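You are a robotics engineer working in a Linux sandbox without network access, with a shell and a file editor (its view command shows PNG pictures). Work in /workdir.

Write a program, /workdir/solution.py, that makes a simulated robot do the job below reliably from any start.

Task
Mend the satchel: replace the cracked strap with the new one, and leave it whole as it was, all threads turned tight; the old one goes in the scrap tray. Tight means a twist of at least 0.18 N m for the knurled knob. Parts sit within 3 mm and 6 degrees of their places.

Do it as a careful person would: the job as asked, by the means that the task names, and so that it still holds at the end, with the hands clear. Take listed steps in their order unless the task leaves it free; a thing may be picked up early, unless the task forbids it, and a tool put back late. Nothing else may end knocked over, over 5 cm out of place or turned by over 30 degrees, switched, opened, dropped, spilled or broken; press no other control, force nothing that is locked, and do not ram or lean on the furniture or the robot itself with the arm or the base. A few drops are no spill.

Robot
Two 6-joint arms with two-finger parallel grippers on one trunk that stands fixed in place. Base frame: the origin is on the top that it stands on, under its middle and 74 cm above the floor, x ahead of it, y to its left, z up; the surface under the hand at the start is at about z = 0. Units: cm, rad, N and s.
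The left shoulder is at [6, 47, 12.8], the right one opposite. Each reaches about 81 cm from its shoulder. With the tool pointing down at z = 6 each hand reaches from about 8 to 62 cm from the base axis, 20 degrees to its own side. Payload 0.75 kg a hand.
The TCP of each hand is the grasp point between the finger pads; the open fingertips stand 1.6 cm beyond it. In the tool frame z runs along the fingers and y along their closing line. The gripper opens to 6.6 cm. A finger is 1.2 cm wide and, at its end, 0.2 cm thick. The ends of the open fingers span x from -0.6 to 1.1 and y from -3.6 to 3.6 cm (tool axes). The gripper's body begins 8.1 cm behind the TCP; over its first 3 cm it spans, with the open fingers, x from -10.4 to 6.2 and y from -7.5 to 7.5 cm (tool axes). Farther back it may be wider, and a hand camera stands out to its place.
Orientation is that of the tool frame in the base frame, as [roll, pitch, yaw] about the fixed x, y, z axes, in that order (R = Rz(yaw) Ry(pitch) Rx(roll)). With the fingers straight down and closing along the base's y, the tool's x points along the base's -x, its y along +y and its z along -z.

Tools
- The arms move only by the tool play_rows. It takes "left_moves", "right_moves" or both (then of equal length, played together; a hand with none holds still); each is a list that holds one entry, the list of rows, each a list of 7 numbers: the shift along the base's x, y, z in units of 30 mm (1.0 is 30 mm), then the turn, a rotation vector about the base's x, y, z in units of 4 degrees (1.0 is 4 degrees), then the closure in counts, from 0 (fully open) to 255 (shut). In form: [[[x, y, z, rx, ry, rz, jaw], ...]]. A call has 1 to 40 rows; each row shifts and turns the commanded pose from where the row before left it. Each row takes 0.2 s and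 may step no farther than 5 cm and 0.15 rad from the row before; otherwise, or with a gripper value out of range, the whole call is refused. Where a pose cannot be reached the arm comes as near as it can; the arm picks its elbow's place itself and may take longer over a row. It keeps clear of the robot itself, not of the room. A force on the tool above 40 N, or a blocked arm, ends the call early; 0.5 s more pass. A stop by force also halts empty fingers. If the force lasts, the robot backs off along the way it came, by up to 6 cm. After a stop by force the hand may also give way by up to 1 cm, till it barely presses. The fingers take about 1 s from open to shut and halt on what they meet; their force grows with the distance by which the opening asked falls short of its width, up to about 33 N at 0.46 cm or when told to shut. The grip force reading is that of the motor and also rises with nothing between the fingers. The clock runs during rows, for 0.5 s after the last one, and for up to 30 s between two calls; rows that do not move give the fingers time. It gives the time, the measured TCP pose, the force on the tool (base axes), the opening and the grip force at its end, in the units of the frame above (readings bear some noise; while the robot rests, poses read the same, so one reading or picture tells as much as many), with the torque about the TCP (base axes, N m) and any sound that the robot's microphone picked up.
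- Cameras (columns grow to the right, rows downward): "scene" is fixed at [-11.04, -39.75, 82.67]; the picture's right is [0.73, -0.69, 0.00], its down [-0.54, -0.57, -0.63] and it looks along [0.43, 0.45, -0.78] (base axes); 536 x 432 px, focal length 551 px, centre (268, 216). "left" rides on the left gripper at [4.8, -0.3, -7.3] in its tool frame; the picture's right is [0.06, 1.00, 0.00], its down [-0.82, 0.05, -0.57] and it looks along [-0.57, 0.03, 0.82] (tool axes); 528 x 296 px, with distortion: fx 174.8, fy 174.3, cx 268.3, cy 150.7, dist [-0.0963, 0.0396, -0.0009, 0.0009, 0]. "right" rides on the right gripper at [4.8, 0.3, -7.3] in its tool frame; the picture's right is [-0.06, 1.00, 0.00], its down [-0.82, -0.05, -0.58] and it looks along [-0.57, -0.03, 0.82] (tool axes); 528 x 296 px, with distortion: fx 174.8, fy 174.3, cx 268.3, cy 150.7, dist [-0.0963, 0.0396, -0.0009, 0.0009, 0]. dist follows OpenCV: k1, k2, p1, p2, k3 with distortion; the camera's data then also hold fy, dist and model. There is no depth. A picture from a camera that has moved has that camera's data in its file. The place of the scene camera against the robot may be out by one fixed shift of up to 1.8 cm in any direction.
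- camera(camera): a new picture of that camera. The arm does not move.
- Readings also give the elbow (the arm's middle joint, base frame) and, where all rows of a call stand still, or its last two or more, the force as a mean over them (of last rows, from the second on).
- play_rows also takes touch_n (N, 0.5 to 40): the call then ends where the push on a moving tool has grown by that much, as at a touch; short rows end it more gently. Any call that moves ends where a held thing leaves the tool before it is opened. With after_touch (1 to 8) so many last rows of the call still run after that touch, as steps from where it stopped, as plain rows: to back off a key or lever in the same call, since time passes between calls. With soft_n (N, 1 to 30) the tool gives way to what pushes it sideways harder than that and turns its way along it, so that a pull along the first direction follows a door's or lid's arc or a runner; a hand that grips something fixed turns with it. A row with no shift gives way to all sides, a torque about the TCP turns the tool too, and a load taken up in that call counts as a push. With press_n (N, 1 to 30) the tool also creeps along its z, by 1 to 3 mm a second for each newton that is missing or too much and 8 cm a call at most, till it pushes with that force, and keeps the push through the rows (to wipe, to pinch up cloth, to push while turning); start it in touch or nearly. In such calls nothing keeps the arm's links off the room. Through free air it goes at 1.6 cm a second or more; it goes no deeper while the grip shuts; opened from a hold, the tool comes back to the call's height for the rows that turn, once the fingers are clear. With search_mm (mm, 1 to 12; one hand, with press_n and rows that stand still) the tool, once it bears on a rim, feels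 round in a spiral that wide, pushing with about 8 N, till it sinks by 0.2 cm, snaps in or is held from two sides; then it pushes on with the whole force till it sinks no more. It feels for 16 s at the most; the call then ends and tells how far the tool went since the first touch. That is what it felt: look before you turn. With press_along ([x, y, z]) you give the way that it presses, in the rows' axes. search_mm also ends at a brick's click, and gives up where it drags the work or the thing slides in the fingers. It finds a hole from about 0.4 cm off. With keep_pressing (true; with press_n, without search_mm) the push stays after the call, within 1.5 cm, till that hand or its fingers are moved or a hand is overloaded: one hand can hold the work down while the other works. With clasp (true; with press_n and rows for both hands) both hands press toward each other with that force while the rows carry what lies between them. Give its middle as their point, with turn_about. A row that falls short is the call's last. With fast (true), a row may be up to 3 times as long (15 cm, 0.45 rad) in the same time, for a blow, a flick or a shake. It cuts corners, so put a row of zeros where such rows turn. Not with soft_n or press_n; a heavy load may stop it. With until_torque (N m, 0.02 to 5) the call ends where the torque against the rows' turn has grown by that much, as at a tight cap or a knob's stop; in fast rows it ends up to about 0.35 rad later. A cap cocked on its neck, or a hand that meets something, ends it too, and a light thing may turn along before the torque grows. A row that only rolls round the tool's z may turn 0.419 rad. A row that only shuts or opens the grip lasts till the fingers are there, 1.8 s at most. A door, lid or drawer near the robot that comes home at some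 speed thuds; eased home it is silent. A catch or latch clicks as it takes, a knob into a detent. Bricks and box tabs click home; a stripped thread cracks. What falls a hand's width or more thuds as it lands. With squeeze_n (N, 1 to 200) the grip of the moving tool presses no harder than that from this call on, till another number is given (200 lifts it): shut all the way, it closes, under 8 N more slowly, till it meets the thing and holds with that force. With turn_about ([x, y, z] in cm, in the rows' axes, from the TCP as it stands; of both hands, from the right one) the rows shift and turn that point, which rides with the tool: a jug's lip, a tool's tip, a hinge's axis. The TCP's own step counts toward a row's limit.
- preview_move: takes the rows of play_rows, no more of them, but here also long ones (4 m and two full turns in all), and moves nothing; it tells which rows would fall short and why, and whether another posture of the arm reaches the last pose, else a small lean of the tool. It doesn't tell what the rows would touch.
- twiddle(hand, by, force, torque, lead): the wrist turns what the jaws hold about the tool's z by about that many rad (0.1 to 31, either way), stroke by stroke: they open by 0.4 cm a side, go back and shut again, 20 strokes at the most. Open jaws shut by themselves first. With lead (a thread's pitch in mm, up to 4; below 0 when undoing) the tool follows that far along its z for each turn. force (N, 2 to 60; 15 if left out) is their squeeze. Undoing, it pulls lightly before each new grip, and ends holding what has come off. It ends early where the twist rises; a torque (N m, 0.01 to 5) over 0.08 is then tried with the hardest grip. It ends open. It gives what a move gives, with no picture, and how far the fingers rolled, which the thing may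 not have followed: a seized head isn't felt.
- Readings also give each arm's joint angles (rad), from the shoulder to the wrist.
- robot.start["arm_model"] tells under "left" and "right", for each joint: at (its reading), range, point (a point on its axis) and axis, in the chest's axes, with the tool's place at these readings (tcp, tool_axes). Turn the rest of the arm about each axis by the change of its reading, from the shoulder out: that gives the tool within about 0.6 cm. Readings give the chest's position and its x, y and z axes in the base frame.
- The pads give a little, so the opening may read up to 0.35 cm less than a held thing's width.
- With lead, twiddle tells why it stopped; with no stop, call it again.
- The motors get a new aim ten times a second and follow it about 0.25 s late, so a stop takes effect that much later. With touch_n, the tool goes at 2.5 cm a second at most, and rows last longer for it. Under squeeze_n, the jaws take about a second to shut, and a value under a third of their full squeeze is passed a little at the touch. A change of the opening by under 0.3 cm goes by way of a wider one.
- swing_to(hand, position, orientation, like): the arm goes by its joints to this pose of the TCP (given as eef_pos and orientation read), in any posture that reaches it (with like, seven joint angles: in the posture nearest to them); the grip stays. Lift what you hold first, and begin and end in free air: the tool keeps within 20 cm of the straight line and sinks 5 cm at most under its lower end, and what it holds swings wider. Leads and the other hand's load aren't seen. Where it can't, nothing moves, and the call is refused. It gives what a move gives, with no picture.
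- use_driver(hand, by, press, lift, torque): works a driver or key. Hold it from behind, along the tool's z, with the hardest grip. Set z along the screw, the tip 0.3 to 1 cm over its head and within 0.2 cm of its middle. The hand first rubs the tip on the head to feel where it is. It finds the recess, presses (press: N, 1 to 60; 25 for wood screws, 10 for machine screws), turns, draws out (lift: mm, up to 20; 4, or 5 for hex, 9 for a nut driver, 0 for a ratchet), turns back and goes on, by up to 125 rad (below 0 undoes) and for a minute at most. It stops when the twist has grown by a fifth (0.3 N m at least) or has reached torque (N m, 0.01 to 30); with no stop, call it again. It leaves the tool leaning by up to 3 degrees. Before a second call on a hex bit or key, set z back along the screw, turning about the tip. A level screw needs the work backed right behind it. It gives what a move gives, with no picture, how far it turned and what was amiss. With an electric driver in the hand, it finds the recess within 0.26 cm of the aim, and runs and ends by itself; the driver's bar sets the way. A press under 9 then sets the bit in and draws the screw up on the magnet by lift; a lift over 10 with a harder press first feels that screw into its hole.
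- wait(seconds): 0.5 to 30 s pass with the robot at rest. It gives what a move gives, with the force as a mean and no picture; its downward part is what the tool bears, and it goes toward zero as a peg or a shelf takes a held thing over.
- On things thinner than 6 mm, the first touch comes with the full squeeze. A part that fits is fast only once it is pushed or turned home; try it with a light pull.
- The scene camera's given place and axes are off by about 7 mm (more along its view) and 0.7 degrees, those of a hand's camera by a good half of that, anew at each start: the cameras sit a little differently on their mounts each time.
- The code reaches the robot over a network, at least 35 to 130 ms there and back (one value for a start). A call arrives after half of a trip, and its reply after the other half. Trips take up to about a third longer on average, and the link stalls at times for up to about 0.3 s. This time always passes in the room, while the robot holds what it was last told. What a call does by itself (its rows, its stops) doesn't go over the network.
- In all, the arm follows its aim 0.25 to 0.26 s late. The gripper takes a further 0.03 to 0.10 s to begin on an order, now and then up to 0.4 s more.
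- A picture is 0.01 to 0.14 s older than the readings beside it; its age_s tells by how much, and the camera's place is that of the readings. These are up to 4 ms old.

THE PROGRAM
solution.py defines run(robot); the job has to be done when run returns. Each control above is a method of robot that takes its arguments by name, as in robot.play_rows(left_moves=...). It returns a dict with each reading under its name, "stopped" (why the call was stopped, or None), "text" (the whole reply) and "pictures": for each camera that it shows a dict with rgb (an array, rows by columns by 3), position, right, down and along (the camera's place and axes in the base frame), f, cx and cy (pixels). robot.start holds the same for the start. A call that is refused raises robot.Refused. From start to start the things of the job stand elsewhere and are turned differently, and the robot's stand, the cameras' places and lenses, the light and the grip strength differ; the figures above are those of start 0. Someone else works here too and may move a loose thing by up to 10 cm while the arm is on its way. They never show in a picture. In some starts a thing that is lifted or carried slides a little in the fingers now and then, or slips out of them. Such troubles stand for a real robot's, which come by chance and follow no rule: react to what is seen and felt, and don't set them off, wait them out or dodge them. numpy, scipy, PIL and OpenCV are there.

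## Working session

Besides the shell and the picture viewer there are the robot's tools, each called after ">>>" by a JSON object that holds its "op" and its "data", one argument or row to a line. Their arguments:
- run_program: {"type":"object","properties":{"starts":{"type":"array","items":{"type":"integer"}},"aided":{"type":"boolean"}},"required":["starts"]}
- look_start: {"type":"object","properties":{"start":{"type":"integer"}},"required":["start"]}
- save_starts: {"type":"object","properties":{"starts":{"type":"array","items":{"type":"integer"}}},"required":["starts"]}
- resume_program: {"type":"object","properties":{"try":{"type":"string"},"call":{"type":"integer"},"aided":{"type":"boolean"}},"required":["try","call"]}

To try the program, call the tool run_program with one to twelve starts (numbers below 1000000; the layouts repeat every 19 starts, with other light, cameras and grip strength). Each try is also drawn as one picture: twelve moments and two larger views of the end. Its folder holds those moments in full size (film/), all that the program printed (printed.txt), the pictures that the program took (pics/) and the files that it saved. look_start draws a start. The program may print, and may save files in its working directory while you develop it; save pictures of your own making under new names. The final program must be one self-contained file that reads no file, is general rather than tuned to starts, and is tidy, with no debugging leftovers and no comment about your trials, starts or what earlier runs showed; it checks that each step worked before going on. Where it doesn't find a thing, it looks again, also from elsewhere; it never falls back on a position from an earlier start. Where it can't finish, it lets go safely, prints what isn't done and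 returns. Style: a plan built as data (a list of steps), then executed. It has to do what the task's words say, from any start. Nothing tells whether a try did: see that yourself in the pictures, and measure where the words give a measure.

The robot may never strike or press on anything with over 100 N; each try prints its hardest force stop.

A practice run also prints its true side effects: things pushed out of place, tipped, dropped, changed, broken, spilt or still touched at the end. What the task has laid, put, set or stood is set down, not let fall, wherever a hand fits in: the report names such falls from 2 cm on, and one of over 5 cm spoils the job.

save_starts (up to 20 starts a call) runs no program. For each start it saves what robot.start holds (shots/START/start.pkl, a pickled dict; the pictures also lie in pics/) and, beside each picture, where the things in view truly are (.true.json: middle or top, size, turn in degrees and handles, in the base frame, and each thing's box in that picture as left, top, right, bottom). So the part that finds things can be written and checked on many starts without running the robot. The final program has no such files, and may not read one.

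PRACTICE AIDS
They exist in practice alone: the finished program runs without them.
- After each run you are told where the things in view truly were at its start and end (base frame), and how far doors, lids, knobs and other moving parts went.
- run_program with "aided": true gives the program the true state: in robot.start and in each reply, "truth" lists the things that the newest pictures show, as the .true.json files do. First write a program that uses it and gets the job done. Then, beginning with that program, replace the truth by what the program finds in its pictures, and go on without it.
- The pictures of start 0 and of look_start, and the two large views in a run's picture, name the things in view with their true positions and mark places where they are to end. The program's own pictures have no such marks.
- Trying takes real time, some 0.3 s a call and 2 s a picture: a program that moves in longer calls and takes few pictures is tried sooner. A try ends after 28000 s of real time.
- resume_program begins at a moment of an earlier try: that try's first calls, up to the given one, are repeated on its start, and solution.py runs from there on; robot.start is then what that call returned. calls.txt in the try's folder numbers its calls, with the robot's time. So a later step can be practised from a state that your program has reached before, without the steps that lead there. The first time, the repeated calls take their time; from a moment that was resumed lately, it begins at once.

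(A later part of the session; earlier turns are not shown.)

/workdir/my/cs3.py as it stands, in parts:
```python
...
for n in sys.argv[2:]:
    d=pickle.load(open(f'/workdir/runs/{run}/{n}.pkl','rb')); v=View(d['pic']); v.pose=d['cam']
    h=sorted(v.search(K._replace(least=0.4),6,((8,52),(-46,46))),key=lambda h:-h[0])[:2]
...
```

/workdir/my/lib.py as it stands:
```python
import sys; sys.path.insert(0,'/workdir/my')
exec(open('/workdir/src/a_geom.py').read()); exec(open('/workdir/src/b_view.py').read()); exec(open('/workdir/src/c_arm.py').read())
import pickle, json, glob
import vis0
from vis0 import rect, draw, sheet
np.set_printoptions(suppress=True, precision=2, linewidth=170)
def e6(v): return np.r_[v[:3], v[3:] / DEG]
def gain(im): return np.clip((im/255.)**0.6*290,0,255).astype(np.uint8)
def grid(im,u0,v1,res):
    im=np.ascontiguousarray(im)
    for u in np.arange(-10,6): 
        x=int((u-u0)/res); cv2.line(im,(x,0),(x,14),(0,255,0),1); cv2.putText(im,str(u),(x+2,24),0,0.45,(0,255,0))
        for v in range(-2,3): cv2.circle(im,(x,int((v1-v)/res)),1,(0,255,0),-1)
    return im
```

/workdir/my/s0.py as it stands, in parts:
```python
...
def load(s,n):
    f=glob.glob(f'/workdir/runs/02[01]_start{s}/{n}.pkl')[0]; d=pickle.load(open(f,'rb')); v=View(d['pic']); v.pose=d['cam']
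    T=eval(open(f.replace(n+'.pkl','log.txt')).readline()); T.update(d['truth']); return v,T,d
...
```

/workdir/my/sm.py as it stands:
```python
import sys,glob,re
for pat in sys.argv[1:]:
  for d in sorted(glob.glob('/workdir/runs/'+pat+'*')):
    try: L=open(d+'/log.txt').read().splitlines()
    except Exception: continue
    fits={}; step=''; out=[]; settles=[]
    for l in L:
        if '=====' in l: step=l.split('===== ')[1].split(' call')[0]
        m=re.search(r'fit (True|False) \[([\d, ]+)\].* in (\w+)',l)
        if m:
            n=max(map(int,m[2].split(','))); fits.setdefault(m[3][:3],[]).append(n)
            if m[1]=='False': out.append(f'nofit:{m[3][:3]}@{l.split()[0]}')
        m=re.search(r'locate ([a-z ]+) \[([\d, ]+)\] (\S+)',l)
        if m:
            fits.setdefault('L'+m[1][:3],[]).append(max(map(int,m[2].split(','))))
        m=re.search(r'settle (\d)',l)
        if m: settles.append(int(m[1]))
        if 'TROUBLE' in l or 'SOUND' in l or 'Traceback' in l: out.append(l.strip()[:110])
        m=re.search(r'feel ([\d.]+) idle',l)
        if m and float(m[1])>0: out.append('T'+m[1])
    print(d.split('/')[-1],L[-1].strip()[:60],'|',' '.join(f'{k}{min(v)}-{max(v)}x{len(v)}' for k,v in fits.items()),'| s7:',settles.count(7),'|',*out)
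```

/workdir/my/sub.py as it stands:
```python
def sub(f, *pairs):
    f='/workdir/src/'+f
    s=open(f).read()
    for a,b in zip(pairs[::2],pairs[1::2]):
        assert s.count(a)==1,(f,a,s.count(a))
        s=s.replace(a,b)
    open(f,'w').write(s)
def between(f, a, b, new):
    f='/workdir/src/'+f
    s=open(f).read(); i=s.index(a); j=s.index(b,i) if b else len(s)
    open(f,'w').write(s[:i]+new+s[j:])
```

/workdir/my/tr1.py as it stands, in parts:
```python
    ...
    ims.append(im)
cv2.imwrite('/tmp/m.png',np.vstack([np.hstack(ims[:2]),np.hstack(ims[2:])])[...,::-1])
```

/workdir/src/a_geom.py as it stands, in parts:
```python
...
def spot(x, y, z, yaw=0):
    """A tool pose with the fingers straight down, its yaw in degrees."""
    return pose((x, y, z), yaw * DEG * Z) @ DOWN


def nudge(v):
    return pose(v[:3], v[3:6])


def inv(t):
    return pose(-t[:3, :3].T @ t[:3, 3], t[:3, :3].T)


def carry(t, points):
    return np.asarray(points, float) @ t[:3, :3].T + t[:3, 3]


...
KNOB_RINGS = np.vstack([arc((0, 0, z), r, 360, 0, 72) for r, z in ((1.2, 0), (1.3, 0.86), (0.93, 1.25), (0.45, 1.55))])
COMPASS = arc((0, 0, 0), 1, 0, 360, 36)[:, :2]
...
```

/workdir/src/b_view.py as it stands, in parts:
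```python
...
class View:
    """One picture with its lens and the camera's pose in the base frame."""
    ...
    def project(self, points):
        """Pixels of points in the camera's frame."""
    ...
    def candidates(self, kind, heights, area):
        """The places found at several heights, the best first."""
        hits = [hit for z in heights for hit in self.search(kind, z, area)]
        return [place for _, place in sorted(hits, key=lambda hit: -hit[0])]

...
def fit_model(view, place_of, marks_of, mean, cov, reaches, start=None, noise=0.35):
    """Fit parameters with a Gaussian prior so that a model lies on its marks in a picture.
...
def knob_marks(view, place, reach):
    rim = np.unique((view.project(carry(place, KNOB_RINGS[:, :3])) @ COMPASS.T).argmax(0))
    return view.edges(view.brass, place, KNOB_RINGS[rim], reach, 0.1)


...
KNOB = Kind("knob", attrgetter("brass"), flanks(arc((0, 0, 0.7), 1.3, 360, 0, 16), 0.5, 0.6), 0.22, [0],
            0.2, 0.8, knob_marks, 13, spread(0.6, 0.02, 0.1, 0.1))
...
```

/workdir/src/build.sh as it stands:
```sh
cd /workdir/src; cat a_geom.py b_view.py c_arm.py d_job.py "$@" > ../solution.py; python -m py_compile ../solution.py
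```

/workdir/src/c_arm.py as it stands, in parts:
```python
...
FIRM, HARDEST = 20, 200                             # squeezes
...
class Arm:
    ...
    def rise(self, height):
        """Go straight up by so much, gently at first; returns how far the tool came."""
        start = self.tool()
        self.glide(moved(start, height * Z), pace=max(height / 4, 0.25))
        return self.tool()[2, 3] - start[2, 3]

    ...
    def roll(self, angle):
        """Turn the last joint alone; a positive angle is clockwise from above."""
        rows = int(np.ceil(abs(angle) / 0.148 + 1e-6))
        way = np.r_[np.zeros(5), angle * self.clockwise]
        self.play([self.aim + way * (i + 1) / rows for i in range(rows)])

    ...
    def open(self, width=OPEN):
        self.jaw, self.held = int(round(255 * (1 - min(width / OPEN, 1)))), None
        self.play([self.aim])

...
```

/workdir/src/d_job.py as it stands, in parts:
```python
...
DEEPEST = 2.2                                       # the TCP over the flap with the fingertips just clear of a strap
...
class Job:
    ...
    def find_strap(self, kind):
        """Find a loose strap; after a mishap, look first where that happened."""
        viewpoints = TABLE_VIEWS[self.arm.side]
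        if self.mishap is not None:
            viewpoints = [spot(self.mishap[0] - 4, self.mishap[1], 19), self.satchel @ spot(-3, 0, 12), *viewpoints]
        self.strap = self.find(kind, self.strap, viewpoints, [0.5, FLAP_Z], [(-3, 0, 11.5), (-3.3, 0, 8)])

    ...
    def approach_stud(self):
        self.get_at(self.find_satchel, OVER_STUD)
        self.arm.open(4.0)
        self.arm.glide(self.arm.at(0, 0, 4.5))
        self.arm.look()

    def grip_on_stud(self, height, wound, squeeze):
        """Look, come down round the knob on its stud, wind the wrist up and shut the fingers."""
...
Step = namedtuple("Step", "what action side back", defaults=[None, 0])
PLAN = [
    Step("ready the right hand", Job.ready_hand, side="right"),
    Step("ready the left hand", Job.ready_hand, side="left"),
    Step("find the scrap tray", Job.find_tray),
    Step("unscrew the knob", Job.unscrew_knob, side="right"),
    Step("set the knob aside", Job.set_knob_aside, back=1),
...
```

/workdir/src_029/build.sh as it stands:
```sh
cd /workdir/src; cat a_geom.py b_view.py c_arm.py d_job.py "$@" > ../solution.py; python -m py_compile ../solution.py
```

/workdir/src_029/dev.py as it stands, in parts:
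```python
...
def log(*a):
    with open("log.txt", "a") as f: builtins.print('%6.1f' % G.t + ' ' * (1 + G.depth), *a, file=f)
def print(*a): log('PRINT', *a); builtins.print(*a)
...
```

View /workdir/runs/030_start55/film.png

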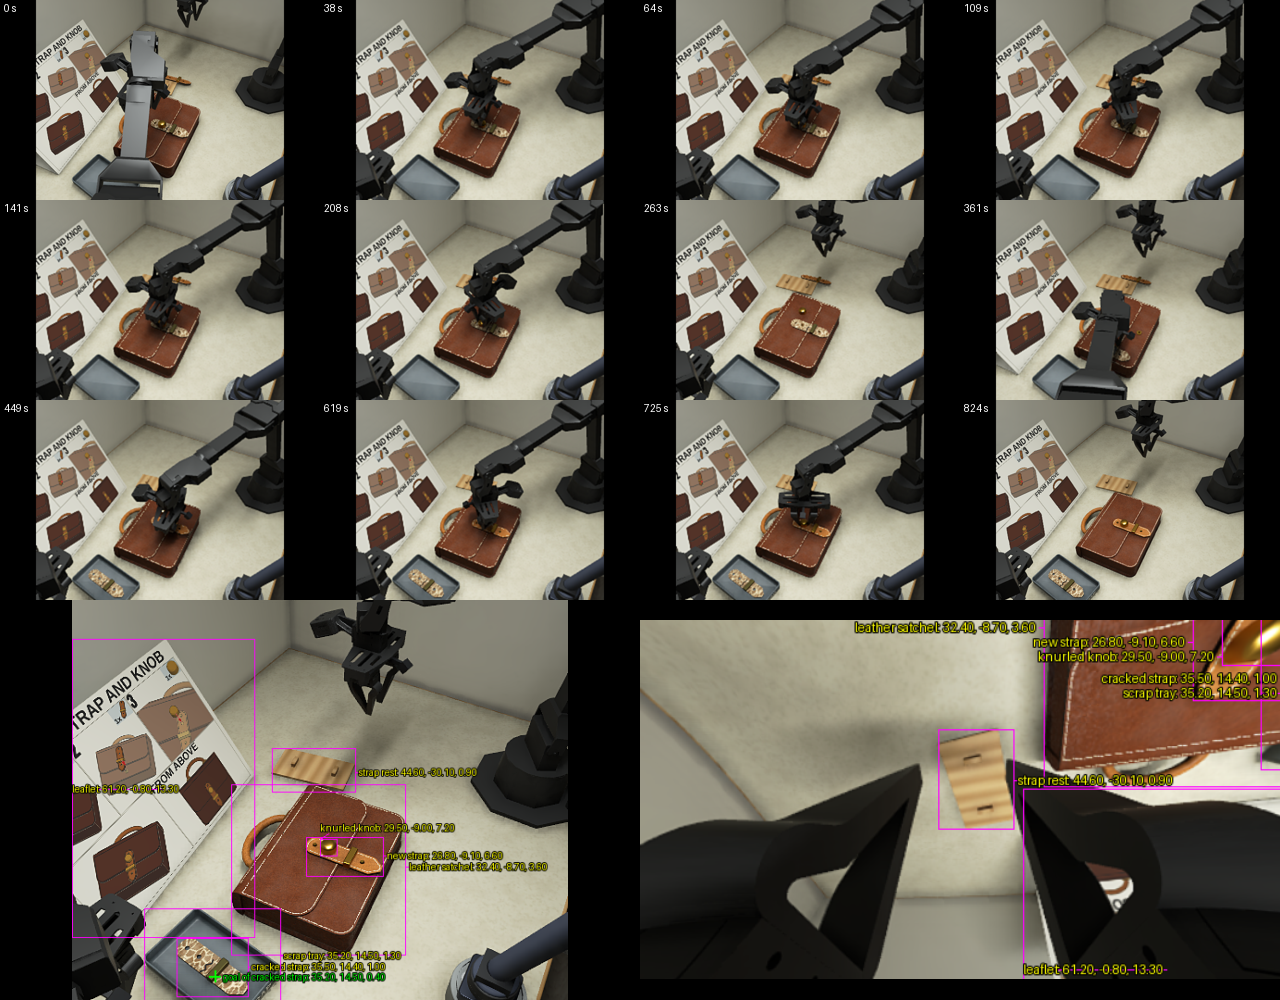

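```bash
cd /workdir; cat src/x12.py; python - <<'E'
exec(open('/workdir/my/sub.py').read())
sub('d_job.py','spot(self.mishap[0] - 4, self.mishap[1], 19)','spot(*self.mishap[:2], 19)')
E
grep -h "feel 0\.[0-9]* \|feel 0 " runs/030_start55/log.txt | cut -c1-260 | tail -5; cut -c1-200 runs/030_start38/log.txt | awk '/pick up the new/{f=1} /bring the new/{f=0} f'
cat > src/x13.py <<'E'

def breakaway(job):
    job.approach_stud()
    arm = job.arm
    job.grip_on_stud(DEEPEST, 1.0, HARDEST)
    tr = []
    for i in range(30):
        arm.roll(-0.04); tr.append(int(round(100 * arm.twist)))
    log('BREAK', *tr)
    tr = []
    for i in range(6):
        arm.roll(-0.2); tr.append(int(round(100 * arm.twist)))
    log('IDLE', *tr)
    arm.open(4.0); arm.rise(3)
PLAN.insert(len(PLAN) - 1, Step('break', breakaway))
PLAN.insert(3, Step('break', breakaway, 'right'))
E
cd src; sh build.sh dev.py x13.py
```

```text
def run(robot):
    job=Job(robot); a=job.right; a.anchor(); a.glide(spot(33,-28,22))
    def go(rows): a.take(robot.play_rows(right_moves=[[list(map(float,r))+[0] for r in rows]]))
    def probe():
        ps=[]
        for d in (1,-1,1,-1):
            s=np.array([0.3,0.3,0.6,0.6,0.6,0.6])*d
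            go([s,0*s,-s/2,-s/2,0*s,0*s]); ps.append(gap(a.forward(a.q),spot(33,-28,22)))
        return np.mean(ps,0)
    last=probe()
    for name,row in [('x .004cm',[0.004/3,0,0,0,0,0]),('x -.006cm',[-0.006/3,0,0,0,0,0]),('y .014cm',[0,0.014/3,0,0,0,0]),('y -.01cm',[0,-0.01/3,0,0,0,0]),
                     ('rx .0004',[0,0,0,0.0004/(4*DEG),0,0]),('rx -.0006',[0,0,0,-0.0006/(4*DEG),0,0]),('rz .00014',[0,0,0,0,0,0.00014/(4*DEG)]),('rz -.00016',[0,0,0,0,0,-0.00016/(4*DEG)]),('ry .00004',[0,0,0,0,0.00004/(4*DEG),0])]:
        for k in range(5): go([row]*40)
        now=probe(); d=(now-last)/200; last=now
        log(name,'per row: cm*1e3',d[:3]*1e3,'rad*1e5',d[3:]*1e5)
 645.2  feel 0 idle 0.06 6 10 8 9 10 5 6 9 6 2 9 6 5 5 2 5 5 7 7 5 4 2 9 9 11 7 r in satch [  0.02  -0.13   2.25  -0.2   -0.14 -77.45] F [ 0.3  0.5 -0.2] tw 0.07 w 2.5
 684.4  feel 0 idle 0.059 5 5 6 4 1 2 6 8 7 4 6 6 7 5 4 7 5 7 3 7 7 5 9 7 4 6 r in satch [ -0.02  -0.14   2.18  -0.28   0.06 -77.63] F [-0.5 -0.6 -0.2] tw 0.06 w 2.47
 725.8  feel 0 idle 0.061 6 6 2 5 9 6 7 5 7 8 9 8 6 8 10 3 7 9 8 7 5 7 13 8 11 8 r in satch [  0.03  -0.12   2.29  -0.25  -0.06 -77.52] F [-0.9 -1.6 -0.7] tw 0.08 w 2.48
 769.4  feel 0 idle 0.061 9 8 9 10 8 10 5 6 2 9 6 6 3 9 4 2 3 4 10 12 4 6 5 5 8 8 r in satch [ -0.03  -0.27   2.3   -0.56  -0.11 -77.31] F [ 1.  -1.4  0.3] tw 0.08 w 2.48
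 812.0  feel 0.32 idle 0.062 8 4 8 4 3 5 7 4 7 7 9 9 7 5 9 6 7 6 8 3 8 8 15 22 .22 .27 .29 .35 .41 r in satch [  0.02   0.06   2.3   -0.29  -0.1  -65.28] F [0.5 0.7 0. ] tw 0.41 w 2.48
 334.1  ===== pick up the new strap call 172
 335.8  PIC p25
 335.8  search new strap 0.5 []
 335.8  search new strap 6.0 []
 342.1  PIC p26
 342.1  search new strap 0.5 []
 342.1  search new strap 6.0 []
 347.1  PIC p27
 347.1  search new strap 0.5 [(0.9, 19.6, -10.0, -80.0), (0.65, 18.4, -2.4, 96.0)]
 347.1  search new strap 6.0 []
 352.8  PIC p28
 352.8  search new strap 0.5 [(0.88, 19.4, -9.8, -80.0)]
 352.8  fit True [31, 32, 31, 32] place [ 19.34  -9.84  -0.74   2.87   3.58 -81.63] r in new s [-3.7   0.18 12.52  0.1  -4.27  1.67] F [1.1 0.7 1.4] tw 0.04 w 3.71
 354.4  PIC p29
 354.4  search new strap -0.737996173837842 [(0.99, 19.5, -10.0, -80.0), (0.74, 18.7, -3.2, 96.0)]
 354.4  fit True [49, 34, 34, 34] place [ 19.42  -9.89  -0.39   2.68   3.76 -81.32] r in new s [-3.77 -0.01  7.37  0.25 -4.33 -0.04] F [0.7 0.8 0.6] tw 0.03 w 3.71
 356.9  PIC p30 new ([13.8, -10.5, 0.6], -170.0, 0)
 356.9  fit False [0] place [ 19.42  -9.89  -0.39   2.68   3.76 -81.32] r in new s [-3.48 -0.11  4.64 -0.07 -0.3   0.07] F [-0.4  0.   1. ] tw -0.01 w 4.41
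 356.9  search new strap -0.38769147707514284 [(0.64, 15.2, -12.5, -80.0)]
 356.9  fit True [0, 0, 38, 38] place [ 14.91 -12.93  -0.12  -0.67   0.35 -80.09] r in new s [-5.35  4.94  4.7   0.29  4.09 -1.17] F [-0.4  0.   1. ] tw -0.01 w 4.41
 356.9  TROUBLE the new strap has moved
 356.9  PRINT Could not pick up the new strap: the new strap has moved.
 359.1  rise 7.0 7.0 r in new s [-5.33  4.93 11.7   0.39  3.93 -1.25] F [ 0.3  0.6 -1.2] tw 0.03 w 4.41
 360.9  ===== pick up the new strap call 188
 362.0  PIC p31 new ([12.9, -11.1, 0.6], -170.0, 0)
 362.0  search new strap -0.38769147707514284 [(0.82, 13.6, -14.1, -80.0)]
 362.0  fit True [0, 0, 39, 39] place [ 13.25 -13.87  -0.48   1.15   2.14 -80.58] r in new s [-6.29  6.74 11.5   0.6  -1.93 -0.63] F [-1.  -3.4 -0.3] tw 0.04 w 6.61
 365.0  PIC p32
 365.0  search new strap -0.481613490263655 [(0.97, 13.5, -14.1, -80.0)]
 365.0  fit True [53, 53, 54, 54] place [ 13.45 -13.92  -0.01  -1.84  -0.78 -79.86] r in new s [-3.04 -0.32  7.68  0.8   1.73 -0.91] F [-0.1  0.1  0. ] tw -0.05 w 6.61
 367.8  PIC p33
 367.8  fit True [51] place [ 13.45 -13.95  -0.01  -2.01  -0.38 -79.92] r in new s [-3.73  0.01  4.73  0.39  0.05  0.18] F [-0.4 -2.8 -0.1] tw -0.04 w 4.41
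 369.9  settle 1 [3 6 4] [ 0.17 -0.06  0.04]
 379.4  sink False 0.28/1 0.31/1 0.56/0 0.72/1 0.85/1 1.13/1 1.32/1 1.49/1 1.65/0 1.86/1 r in new s [-3.54 -0.06  1.77  0.04  0.11  0.13] F [1.  0.1 1.1] tw -0.02 w 4.41
 381.3  grip (3.5,) r in new s [-3.57 -0.04  1.75  0.07  0.18  0.22] F [-0.5  1.1 -0.2] tw -0.00 w 3.6 18.8
 383.3  rise 1.8 1.8 r in new s [-3.6  -0.06  3.56 -0.03 -0.05  0.22] F [-0.4 -0.1 -2.2] tw 0.00 w 3.6
```

>>> {"op": "run_program", "data": {
  "starts": [51,45],
  "aided": true
}}

```text
start 51: the program ran to its end; ended at 906 s after 639 calls; force stops 0; side effects: none; picture: runs/031_start51/film.png
truly, at the start (base frame, cm): leather satchel middle [26.5, 1.6, 3.6], turned -71.0 degrees; new strap middle [32.4, -28.2, 1.0], turned 158.0 degrees; knurled knob middle [23.7, 0.6, 7.2], turned -71.0 degrees; cracked strap middle [21.2, -0.3, 6.6], turned -71.0 degrees; scrap tray top [32.3, 27.8, 0.4], turned -67.0 degrees; scrap tray middle [32.3, 27.8, 1.3], turned -67.0 degrees; strap rest middle [23.4, -24.3, 0.9], turned -100.0 degrees; leaflet middle [63.0, -3.9, 13.3], turned -90.0 degrees
truly, at the end (base frame, cm): leather satchel middle [25.8, 0.5, 3.6], turned -71.0 degrees; new strap middle [20.5, -1.4, 6.6], turned -71.0 degrees; knurled knob middle [23.0, -0.5, 7.2], turned 161.0 degrees; cracked strap middle [32.5, 27.9, 1.0], turned -67.0 degrees; scrap tray top [32.3, 27.8, 0.4], turned -67.0 degrees; scrap tray middle [32.3, 27.8, 1.3], turned -67.0 degrees; strap rest middle [23.4, -24.3, 0.9], turned -99.0 degrees; leaflet middle [63.0, -3.9, 13.3], turned -90.0 degrees; leaflet middle [39.9, 70.5, 13.3], turned -90.0 degrees
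The satchel is mended.

start 45: the program ran to its end; ended at 892 s after 628 calls; force stops 0; side effects: none; picture: runs/031_start45/film.png
truly, at the start (base frame, cm): leather satchel middle [28.9, -6.9, 3.6], turned -95.0 degrees; new strap middle [43.6, -29.5, 1.7], turned -46.0 degrees; knurled knob middle [25.9, -6.6, 7.2], turned -95.0 degrees; cracked strap middle [23.3, -6.4, 6.6], turned -95.0 degrees; scrap tray top [26.9, 21.8, 0.4], turned -87.0 degrees; strap rest middle [36.7, -31.5, 0.9], turned -78.0 degrees; scrap tray middle [26.9, 21.8, 1.3], turned -87.0 degrees; leaflet middle [63.5, -14.3, 13.3], turned -95.0 degrees
truly, at the end (base frame, cm): leather satchel middle [28.5, -7.4, 3.6], turned -95.0 degrees; new strap middle [22.9, -7.0, 6.6], turned -95.0 degrees; knurled knob middle [25.5, -7.2, 7.2], turned 129.0 degrees; cracked strap middle [27.0, 21.5, 1.0], turned -87.0 degrees; scrap tray top [26.9, 21.7, 0.4], turned -87.0 degrees; strap rest middle [36.7, -31.5, 0.9], turned -78.0 degrees; scrap tray middle [26.9, 21.7, 1.3], turned -87.0 degrees; leaflet middle [63.5, -14.3, 13.3], turned -95.0 degrees; leaflet middle [39.9, 65.5, 13.3], turned -90.0 degrees; type holder middle [16.0, 65.5, 1.2], turned -90.0 degrees
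The satchel is mended.
```

```bash
cd /workdir; ls runs | tail -4; for d in runs/031_start*; do echo $d; grep -h "BREAK\|IDLE\|feel 0\.[0-9]* " $d/log.txt | cut -c1-240; done; python my/sm.py 031
```

```text
030_start46
030_start55
031_start45
031_start51
runs/031_start45
  69.3  BREAK -13 -14 -12 -11 -11 -6 -7 -8 -5 -6 -6 -5 -3 -7 -4 -9 -5 -5 -6 -7 -3 -6 -4 -4 -3 -10 -5 -11 -3 -6
  75.5  IDLE -6 -3 -5 -5 -4 -5
 832.4  feel 0.3 idle 0.054 6 9 8 5 9 6 6 4 7 7 0 4 3 4 4 4 5 4 9 2 3 4 6 13 19 .27 .28 .25 .26 .34 .36 r in satch [ -0.05  -0.02   2.27  -0.02  -0.25 -62.52] F [ 0.1 -1.2 -0.2] tw 0.36 w 2.5
 876.0  BREAK -30 -23 -22 -16 -17 -16 -13 -13 -9 -7 -9 -5 -5 -9 -7 -3 -5 -13 -7 -5 -3 -4 -4 -2 -6 -5 -5 -9 -5 -4
 882.0  IDLE -8 -5 -7 -6 -9 -8
runs/031_start51
  72.3  BREAK -15 -19 -17 -12 -16 -12 -8 -11 -6 -9 -9 -8 -6 -5 -4 -7 -5 -5 -8 -10 -6 -13 -9 -6 -9 -8 -7 -3 -5 -3
  78.2  IDLE -5 -5 -4 -3 -8 -6
 839.5  feel 0.32 idle 0.07 6 6 8 10 6 13 7 8 7 8 8 7 0 12 4 5 6 9 7 7 9 11 13 27 .30 .35 .32 .38 .41 r in satch [ -0.12   0.01   2.19  -0.21  -0.12 -64.74] F [0.7 0.1 0.2] tw 0.41 w 2.49
 890.3  BREAK -26 -28 -23 -21 -27 -29 -34 -27 -24 -19 -17 -17 -17 -12 -15 -14 -12 -11 -7 -9 -8 -7 -9 -6 -10 -7 -9 -5 -7 -3
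 896.1  IDLE -7 -4 -7 -9 -5 -9
031_start45 891.8  PRINT The satchel is mended. | scr39-49x3 sat58-104x42 Lkno17-27x3 Lcra63-63x1 new47-54x3 Lnew54-54x4 | s7: 1 | T0.3
031_start51 906.1  PRINT The satchel is mended. | scr36-52x3 sat63-103x41 Lkno15-27x3 Lcra68-68x1 new47-52x3 Lnew52-54x4 | s7: 2 | T0.32
```

```bash
cd /workdir/src; sh build.sh; awk 'length>120{print FILENAME": "FNR": "length}' ../solution.py; python -m pyflakes ../solution.py 2>&1 | head; python - <<'E'
import ast,re,collections
s=open('/workdir/solution.py').read(); t=ast.parse(s)
names=set()
for n in ast.walk(t):
    if isinstance(n,(ast.FunctionDef,ast.ClassDef)): names.add(n.name)
    elif isinstance(n,ast.Name) and isinstance(n.ctx,ast.Store): names.add(n.id)
    elif isinstance(n,ast.Attribute) and isinstance(n.ctx,ast.Store): names.add(n.attr)
    elif isinstance(n,ast.alias): names.add((n.asname or n.name).split('.')[0])
print([n for n in sorted(names) if len(re.findall(r'\b'+n+r'\b',s))<2]); print(len(s.splitlines()))
E
sh build.sh dev.py
```

```text
python3.13: No module named pyflakes
['X', 'Y', 'run']
1171
```

>>> {"op": "run_program", "data": {
  "starts": [59,60,61,62,63,64,65,66,67,68],
  "aided": true
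}}

```text
start 59: the program ran to its end; ended at 746 s after 501 calls; force stops 0; side effects: none; picture: runs/032_start59/film.png
truly, at the start (base frame, cm): leather satchel middle [27.3, 1.1, 3.6], turned -72.0 degrees; new strap middle [29.6, -24.7, 1.1], turned 144.0 degrees; knurled knob middle [24.5, 0.1, 7.2], turned -72.0 degrees; cracked strap middle [22.0, -0.6, 6.6], turned -72.0 degrees; scrap tray top [24.3, 28.1, 0.4], turned -76.0 degrees; scrap tray middle [24.3, 28.1, 1.3], turned -76.0 degrees; strap rest middle [19.9, -22.7, 0.9], turned -99.0 degrees; leaflet middle [54.9, 6.4, 13.3], turned -89.0 degrees
truly, at the end (base frame, cm): leather satchel middle [26.6, 0.2, 3.6], turned -72.0 degrees; new strap middle [21.2, -1.6, 6.6], turned -72.0 degrees; knurled knob middle [23.7, -0.8, 7.2], turned -113.0 degrees; cracked strap middle [24.4, 27.8, 1.0], turned -76.0 degrees; scrap tray top [24.3, 28.1, 0.4], turned -76.0 degrees; scrap tray middle [24.3, 28.1, 1.3], turned -76.0 degrees; strap rest middle [19.9, -22.7, 0.9], turned -99.0 degrees; leaflet middle [54.9, 6.4, 13.3], turned -89.0 degrees; leaflet middle [29.9, 70.5, 13.3], turned -90.0 degrees
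The satchel is mended.

start 60: the program ran to its end; ended at 780 s after 519 calls; force stops 0; side effects: none; picture: runs/032_start60/film.png
truly, at the start (base frame, cm): leather satchel middle [30.1, 0.9, 3.6], turned -105.0 degrees; new strap middle [47.4, -31.2, 1.3], turned -30.0 degrees; knurled knob middle [27.2, 1.7, 7.2], turned -105.0 degrees; cracked strap middle [24.6, 2.3, 6.6], turned -105.0 degrees; scrap tray top [37.4, 26.6, 0.4], turned -94.0 degrees; strap rest middle [40.3, -26.4, 0.9], turned -91.0 degrees; scrap tray middle [37.4, 26.6, 1.3], turned -94.0 degrees; leaflet middle [61.7, 6.8, 13.3], turned -83.0 degrees
truly, at the end (base frame, cm): leather satchel middle [29.9, 0.4, 3.6], turned -105.0 degrees; new strap middle [24.5, 1.9, 6.6], turned -105.0 degrees; knurled knob middle [27.0, 1.2, 7.2], turned -172.0 degrees; cracked strap middle [37.8, 26.5, 1.0], turned -93.0 degrees; scrap tray top [37.4, 26.6, 0.4], turned -94.0 degrees; scrap tray middle [37.4, 26.6, 1.3], turned -94.0 degrees; strap rest middle [40.3, -26.4, 0.9], turned -91.0 degrees; leaflet middle [61.7, 6.8, 13.3], turned -83.0 degrees; leaflet middle [39.9, 70.5, 13.3], turned -90.0 degrees
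The satchel is mended.

start 61: the program ran to its end; ended at 777 s after 521 calls; force stops 0; side effects: none; picture: runs/032_start61/film.png
truly, at the start (base frame, cm): leather satchel middle [26.9, -4.7, 3.6], turned -75.0 degrees; new strap middle [36.1, -35.0, 1.4], turned 96.0 degrees; knurled knob middle [24.1, -5.5, 7.2], turned -75.0 degrees; cracked strap middle [21.5, -6.2, 6.6], turned -75.0 degrees; scrap tray top [32.6, 19.2, 0.4], turned -97.0 degrees; strap rest middle [31.9, -31.2, 0.9], turned -94.0 degrees; scrap tray middle [32.6, 19.2, 1.3], turned -97.0 degrees; leaflet middle [57.8, 3.1, 13.3], turned -85.0 degrees
truly, at the end (base frame, cm): leather satchel middle [26.5, -5.3, 3.6], turned -75.0 degrees; new strap middle [21.1, -6.7, 6.6], turned -75.0 degrees; knurled knob middle [23.6, -6.1, 7.2], turned -105.0 degrees; cracked strap middle [32.7, 19.3, 1.0], turned -97.0 degrees; scrap tray top [32.6, 19.2, 0.4], turned -97.0 degrees; strap rest middle [31.9, -31.2, 0.9], turned -94.0 degrees; scrap tray middle [32.6, 19.2, 1.3], turned -97.0 degrees; leaflet middle [39.9, 65.5, 13.3], turned -90.0 degrees; leaflet middle [57.8, 3.1, 13.3], turned -85.0 degrees
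The satchel is mended.

start 62: the program ran to its end; ended at 756 s after 490 calls; force stops 0; side effects: none; picture: runs/032_start62/film.png
truly, at the start (base frame, cm): leather satchel middle [29.7, -1.2, 3.6], turned -86.0 degrees; new strap middle [22.3, -29.0, 1.4], turned 18.0 degrees; knurled knob middle [26.7, -1.4, 7.2], turned -86.0 degrees; cracked strap middle [24.1, -1.6, 6.6], turned -86.0 degrees; scrap tray top [20.7, 24.0, 0.4], turned -91.0 degrees; strap rest middle [29.1, -27.1, 0.9], turned -73.0 degrees; leaflet middle [53.9, -5.2, 13.3], turned -90.0 degrees; scrap tray middle [20.7, 24.0, 1.3], turned -91.0 degrees
truly, at the end (base frame, cm): leather satchel middle [29.5, -1.6, 3.6], turned -86.0 degrees; new strap middle [23.9, -1.9, 6.6], turned -86.0 degrees; knurled knob middle [26.5, -1.8, 7.2], turned -136.0 degrees; cracked strap middle [20.7, 23.7, 1.0], turned -91.0 degrees; scrap tray top [20.7, 24.0, 0.4], turned -91.0 degrees; strap rest middle [29.1, -27.1, 0.9], turned -73.0 degrees; scrap tray middle [20.7, 24.0, 1.3], turned -91.0 degrees; leaflet middle [53.9, -5.2, 13.3], turned -90.0 degrees; leaflet middle [29.9, 65.5, 13.3], turned -90.0 degrees
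The satchel is mended.

start 63: the program ran to its end; ended at 789 s after 504 calls; force stops 0; side effects: none; picture: runs/032_start63/film.png
truly, at the start (base frame, cm): leather satchel middle [29.8, 0.8, 3.6], turned -104.0 degrees; new strap middle [28.6, -26.5, 1.7], turned -15.0 degrees; knurled knob middle [26.9, 1.5, 7.2], turned -104.0 degrees; cracked strap middle [24.3, 2.1, 6.6], turned -104.0 degrees; scrap tray top [35.5, 28.9, 0.4], turned -88.0 degrees; strap rest middle [34.8, -21.9, 0.9], turned -94.0 degrees; scrap tray middle [35.5, 28.9, 1.3], turned -88.0 degrees; leaflet middle [61.8, 2.5, 13.3], turned -96.0 degrees
truly, at the end (base frame, cm): leather satchel middle [29.1, -0.1, 3.6], turned -103.0 degrees; new strap middle [23.6, 1.2, 6.6], turned -104.0 degrees; knurled knob middle [26.2, 0.6, 7.2], turned -154.0 degrees; cracked strap middle [35.7, 28.8, 1.0], turned -88.0 degrees; scrap tray top [35.5, 28.9, 0.4], turned -88.0 degrees; scrap tray middle [35.5, 28.9, 1.3], turned -88.0 degrees; strap rest middle [34.8, -21.9, 0.9], turned -94.0 degrees; leaflet middle [61.8, 2.5, 13.3], turned -96.0 degrees; leaflet middle [39.9, 70.5, 13.3], turned -90.0 degrees
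The satchel is mended.

start 64: the program ran to its end; ended at 811 s after 542 calls; force stops 0; side effects: none; picture: runs/032_start64/film.png
truly, at the start (base frame, cm): leather satchel middle [28.9, -6.9, 3.6], turned -95.0 degrees; new strap middle [43.6, -29.5, 1.7], turned -46.0 degrees; knurled knob middle [25.9, -6.6, 7.2], turned -95.0 degrees; cracked strap middle [23.3, -6.4, 6.6], turned -95.0 degrees; scrap tray top [26.9, 21.8, 0.4], turned -87.0 degrees; scrap tray middle [26.9, 21.8, 1.3], turned -87.0 degrees; strap rest middle [36.7, -31.5, 0.9], turned -78.0 degrees; leaflet middle [63.5, -14.3, 13.3], turned -95.0 degrees
truly, at the end (base frame, cm): leather satchel middle [28.4, -7.6, 3.6], turned -95.0 degrees; new strap middle [22.8, -7.1, 6.6], turned -95.0 degrees; knurled knob middle [25.4, -7.4, 7.2], turned -145.0 degrees; cracked strap middle [27.2, 21.3, 1.0], turned -88.0 degrees; scrap tray top [26.9, 21.8, 0.4], turned -87.0 degrees; strap rest middle [36.7, -31.5, 0.9], turned -78.0 degrees; scrap tray middle [26.9, 21.8, 1.3], turned -87.0 degrees; leaflet middle [63.5, -14.3, 13.3], turned -95.0 degrees; leaflet middle [39.9, 65.5, 13.3], turned -90.0 degrees; type holder middle [16.0, 65.5, 1.2], turned -90.0 degrees
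Could not bring the cracked strap to the scrap tray: stopped in row 3 (left hand): the held thing left the tool; the commanded pose is now the measured one.
The satchel is mended.

start 65: the program ran to its end; ended at 883 s after 580 calls; force stops 0; side effects: none; picture: runs/032_start65/film.png
truly, at the start (base frame, cm): leather satchel middle [33.6, -7.6, 3.6], turned -90.0 degrees; new strap middle [39.6, -34.0, 1.4], turned 91.0 degrees; knurled knob middle [30.6, -7.6, 7.2], turned -90.0 degrees; cracked strap middle [28.0, -7.6, 6.6], turned -90.0 degrees; scrap tray top [38.9, 15.0, 0.4], turned -88.0 degrees; strap rest middle [37.8, -37.6, 0.9], turned -99.0 degrees; scrap tray middle [38.9, 15.0, 1.3], turned -88.0 degrees; leaflet middle [59.8, -18.8, 13.3], turned -85.0 degrees
truly, at the end (base frame, cm): leather satchel middle [33.3, -7.8, 3.6], turned -89.0 degrees; new strap middle [27.7, -7.8, 6.6], turned -89.0 degrees; knurled knob middle [30.3, -7.8, 7.2], turned -139.0 degrees; cracked strap middle [39.1, 14.8, 1.0], turned -88.0 degrees; scrap tray top [38.9, 15.0, 0.4], turned -88.0 degrees; strap rest middle [37.8, -37.6, 0.9], turned -99.0 degrees; scrap tray middle [38.9, 15.0, 1.3], turned -88.0 degrees; leaflet middle [59.8, -18.8, 13.3], turned -85.0 degrees; leaflet middle [39.9, 60.5, 13.3], turned -90.0 degrees
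Could not pick up the knob: stopped in row 7 (right hand): the held thing left the tool; the commanded pose is now the measured one.
The satchel is mended.

start 66: the program ran to its end; ended at 796 s after 516 calls; force stops 0; side effects: none; picture: runs/032_start66/film.png
truly, at the start (base frame, cm): leather satchel middle [26.2, -3.7, 3.6], turned -107.0 degrees; new strap middle [14.4, -23.9, 1.1], turned 96.0 degrees; knurled knob middle [23.3, -2.8, 7.2], turned -107.0 degrees; cracked strap middle [20.8, -2.0, 6.6], turned -107.0 degrees; scrap tray top [27.9, 21.5, 0.4], turned -90.0 degrees; scrap tray middle [27.9, 21.5, 1.3], turned -90.0 degrees; leaflet middle [53.9, -2.4, 13.3], turned -89.0 degrees; strap rest middle [17.7, -28.7, 0.9], turned -83.0 degrees
truly, at the end (base frame, cm): leather satchel middle [25.9, -4.3, 3.6], turned -107.0 degrees; new strap middle [20.5, -2.6, 6.6], turned -106.0 degrees; knurled knob middle [23.0, -3.4, 7.2], turned -178.0 degrees; cracked strap middle [28.0, 21.3, 1.0], turned -90.0 degrees; scrap tray top [27.9, 21.5, 0.4], turned -90.0 degrees; scrap tray middle [27.9, 21.5, 1.3], turned -90.0 degrees; strap rest middle [17.7, -28.6, 0.9], turned -83.0 degrees; leaflet middle [53.9, -2.4, 13.3], turned -89.0 degrees; leaflet middle [29.9, 65.5, 13.3], turned -90.0 degrees
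The satchel is mended.

start 67: the program ran to its end; ended at 797 s after 550 calls; force stops 0; side effects: none; picture: runs/032_start67/film.png
truly, at the start (base frame, cm): leather satchel middle [23.6, -4.6, 3.6], turned -72.0 degrees; new strap middle [22.6, -38.0, 0.6], turned 65.0 degrees; knurled knob middle [20.7, -5.5, 7.2], turned -72.0 degrees; cracked strap middle [18.2, -6.3, 6.6], turned -72.0 degrees; scrap tray top [21.0, 23.5, 0.4], turned -124.0 degrees; leaflet middle [53.8, 6.2, 13.3], turned -90.0 degrees; scrap tray middle [21.0, 23.5, 1.3], turned -124.0 degrees; strap rest middle [17.1, -30.2, 0.9], turned -72.0 degrees
truly, at the end (base frame, cm): leather satchel middle [23.3, -5.2, 3.6], turned -72.0 degrees; new strap middle [17.9, -6.9, 6.6], turned -72.0 degrees; knurled knob middle [20.4, -6.1, 7.2], turned -101.0 degrees; cracked strap middle [21.3, 23.1, 1.0], turned -124.0 degrees; scrap tray top [21.1, 23.5, 0.4], turned -124.0 degrees; scrap tray middle [21.1, 23.5, 1.3], turned -124.0 degrees; strap rest middle [17.1, -30.2, 0.9], turned -72.0 degrees; leaflet middle [53.8, 6.2, 13.3], turned -90.0 degrees; leaflet middle [29.9, 65.5, 13.3], turned -90.0 degrees
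Could not bring the cracked strap to the scrap tray: stopped in row 1 (left hand): the held thing left the tool; the commanded pose is now the measured one.
The satchel is mended.

start 68: the program ran to its end; ended at 757 s after 500 calls; force stops 0; side effects: none; picture: runs/032_start68/film.png
truly, at the start (base frame, cm): leather satchel middle [22.7, -1.9, 3.6], turned -93.0 degrees; new strap middle [28.7, -34.8, 1.0], turned -151.0 degrees; knurled knob middle [19.7, -1.8, 7.2], turned -93.0 degrees; cracked strap middle [17.0, -1.7, 6.6], turned -93.0 degrees; scrap tray top [21.4, 28.0, 0.4], turned -102.0 degrees; leaflet middle [51.7, 10.9, 13.3], turned -90.0 degrees; strap rest middle [25.4, -26.2, 0.9], turned -83.0 degrees; scrap tray middle [21.4, 28.0, 1.3], turned -102.0 degrees
truly, at the end (base frame, cm): leather satchel middle [22.2, -2.8, 3.6], turned -92.0 degrees; new strap middle [16.5, -2.5, 6.6], turned -92.0 degrees; knurled knob middle [19.2, -2.7, 7.2], turned -144.0 degrees; cracked strap middle [21.5, 27.8, 1.0], turned -102.0 degrees; scrap tray top [21.4, 28.0, 0.4], turned -102.0 degrees; strap rest middle [25.4, -26.2, 0.9], turned -83.0 degrees; scrap tray middle [21.4, 28.0, 1.3], turned -102.0 degrees; leaflet middle [51.7, 10.9, 13.3], turned -90.0 degrees; leaflet middle [29.9, 70.5, 13.3], turned -90.0 degrees
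The satchel is mended.
```

```bash
cd /workdir; python my/sm.py 032 | cut -c1-330
```

```text
032_start59 746.1  PRINT The satchel is mended. | scr33-51x3 sat68-107x33 Lkno21-23x3 Lcra66-66x1 new45-50x3 Lnew52-54x4 | s7: 0 | T0.32
032_start60 779.5  PRINT The satchel is mended. | scr33-44x3 sat71-118x33 Lkno20-23x3 Lcra66-66x1 new51-56x3 Lnew50-54x4 | s7: 3 | T0.29
032_start61 776.5  PRINT The satchel is mended. | scr38-52x3 sat76-125x33 Lkno17-30x3 Lcra66-66x1 new52-56x3 Lnew52-54x4 | s7: 0 | T0.29
032_start62 756.1  PRINT The satchel is mended. | scr43-52x3 sat59-107x33 Lkno14-23x3 Lcra64-64x1 new42-49x3 Lnew49-54x4 | s7: 0 | T0.31
032_start63 788.5  PRINT The satchel is mended. | scr37-51x3 sat65-113x33 Lkno21-22x3 Lcra64-64x1 new41-51x3 Lnew52-54x4 | s7: 0 | T0.29
032_start64 810.7  PRINT The satchel is mended. | scr37-48x3 sat67-116x34 Lkno20-23x3 cra54-64x3 Lcra63-63x1 new48-53x3 Lnew52-54x4 | s7: 0 | 303.2  TROUBLE stopped in row 3 (left hand): the held thing left the tool; the commanded pose is now the measu T0.32
032_start65 882.7  PRINT The satchel is mended. | scr35-48x3 sat69-111x39 Lkno16-22x5 cra58-64x3 Lcra68-68x1 new44-54x3 Lnew53-54x4 | s7: 0 | 500.9  TROUBLE stopped in row 7 (right hand): the held thing left the tool; the commanded pose is now the meas T0.29
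032_start66 795.8  PRINT The satchel is mended. | scr42-54x3 sat64-116x34 Lkno19-21x3 Lcra67-67x1 new40-49x3 Lnew49-54x4 | s7: 0 | T0.31
032_start67 797.2  PRINT The satchel is mended. | scr36-53x3 sat66-113x35 Lkno23-27x3 cra58-63x3 Lcra67-67x1 new52-54x3 Lnew51-54x6 | s7: 0 | 281.8  TROUBLE stopped in row 1 (left hand): the held thing left the tool; the commanded pose is now the measu T0.32
032_start68 756.7  PRINT The satchel is mended. | scr44-55x3 sat63-114x33 Lkno19-22x3 Lcra64-64x1 new52-54x3 Lnew48-54x4 | s7: 0 | T0.32
```

```bash
cd /workdir; grep -B3 -h "locate knob" runs/032_start62/log.txt | cut -c1-170; echo; for d in runs/03[0-2]_*; do echo $d $(grep -h "locate knob" $d/log.txt | sed 's/.*locate knob \(\[[0-9, ]*\]\).*/\1/'); done
```

```text
 247.4  fit True [59] place [25.82 -1.96  6.    0.02  0.04  3.8 ] r in satch [ 1.6  -5.59  5.93 -0.07  0.24  0.05] F [-0.5 -0.1 -1. ] tw 0.05 w 3.71
 247.4  search knob 6.0 [(1.0, 28.6, -7.4, 0.0), (1.0, 28.6, -7.2, 0.0), (1.0, 28.6, -7.0, 0.0)]
 247.4  search knob 0 []
 247.4  locate knob [18, 15] [ 0.03 -0.03  0.01 -0.   -0.   -0.  ]
--
 383.6  fit True [64] place [25.87 -1.88  6.    0.01  0.01  3.41] r in satch [ 1.51 -5.38  5.96 -0.18  0.02 -0.07] F [1.8 3.1 0.8] tw -0.03 w 5.0
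 383.6  search knob 6.0 [(1.0, 28.6, -7.4, 0.0), (1.0, 28.6, -7.2, 0.0), (1.0, 28.8, -7.4, 0.0)]
 383.6  search knob 0 []
 383.6  locate knob [21, 23] [-0.02  0.19 -0.01 -0.   -0.    0.  ]
 387.3  PIC p36
 387.3  locate knob [14, 14] [-0.01 -0.01  0.01 -0.   -0.   -0.  ]

runs/030_start38 [24, 23] [18, 19] [24, 24]
runs/030_start42 [24, 24] [20, 20] [20, 20]
runs/030_start46 [22, 22] [17, 16] [22, 22]
runs/030_start55 [17, 17] [18, 17] [18, 18]
runs/031_start45 [27, 27] [22, 22] [17, 15]
runs/031_start51 [27, 27] [25, 25] [14, 15]
runs/032_start59 [23, 23] [21, 19] [23, 22]
runs/032_start60 [22, 22] [20, 20] [23, 23]
runs/032_start61 [23, 23] [30, 30] [17, 16]
runs/032_start62 [18, 15] [21, 23] [14, 14]
runs/032_start63 [21, 21] [21, 21] [22, 22]
runs/032_start64 [20, 20] [21, 21] [23, 22]
runs/032_start65 [18, 19] [18, 14] [15, 16] [18, 18] [21, 22]
runs/032_start66 [21, 20] [20, 20] [19, 19]
runs/032_start67 [26, 27] [25, 24] [21, 23]
runs/032_start68 [22, 22] [21, 22] [19, 19]
```

```bash
cd /workdir; cat > my/kn9.py <<'E'
from lib import *
ims=[]
for run,n in [('032_start62','p36'),('031_start51',None),('032_start61',None),('031_start45',None),('032_start65',None),('030_start38',None)]:
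    L=open(f'/workdir/runs/{run}/log.txt').read().splitlines()
    i=max(k for k,l in enumerate(L) if 'locate knob' in l)
    n=[l for l in L[:i] if 'PIC' in l][-1].split()[2]
    d=pickle.load(open(f'/workdir/runs/{run}/{n}.pkl','rb')); v=View(d['pic']); v.pose=d['cam']
    t=d['tool'][:3,3]; g=v.candidates(KNOB,[6],((t[0]-3,t[0]+3),(t[1]-3,t[1]+3)))[0]
    base=inv(v.pose)@g
    x,_,m=fit_model(v,lambda u:base@nudge(u),KNOB.marks,np.zeros(6),np.diag(KNOB.sd**2),(5,3,3,2))
    P=base@nudge(x); allm=knob_marks(v,P,2)
    c=v.project(carry(P,[[0,0,.7]]))[0].astype(int); k=5
    crop=lambda im:cv2.resize(im[c[1]-38:c[1]+38,c[0]-40:c[0]+40],None,fx=k,fy=k,interpolation=cv2.INTER_CUBIC)
    a=crop(np.ascontiguousarray(d['pic']['rgb'][...,::-1])); b=crop(np.repeat(np.clip(v.brass*400+40,0,255).astype(np.uint8)[...,None],3,2))
    rim=np.unique((v.project(carry(P, KNOB_RINGS[:, :3])) @ COMPASS.T).argmax(0))
    for im in (a,b):
        for p in v.project(carry(P,KNOB_RINGS[rim,:3])): cv2.circle(im,tuple(((p-c+[40.5,38.5])*k).astype(int)),2,(255,0,0),-1)
        for p in allm[:,3:5]: cv2.circle(im,tuple(((p-c+[40.5,38.5])*k).astype(int)),2,(0,255,0),-1)
    print(run,n,len(rim),len(allm),len(m))
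    ims.append(np.hstack([a,b]))
cv2.imwrite('/tmp/m.png',np.vstack([np.hstack(ims[i:i+2]) for i in (0,2,4)]))
E
cd my; python kn9.py
```

```text
032_start62 p36 36 21 12
031_start51 p40 36 15 13
032_start61 p36 36 36 19
031_start45 p41 36 27 17
032_start65 p46 36 26 15
030_start38 p41 36 33 24
```

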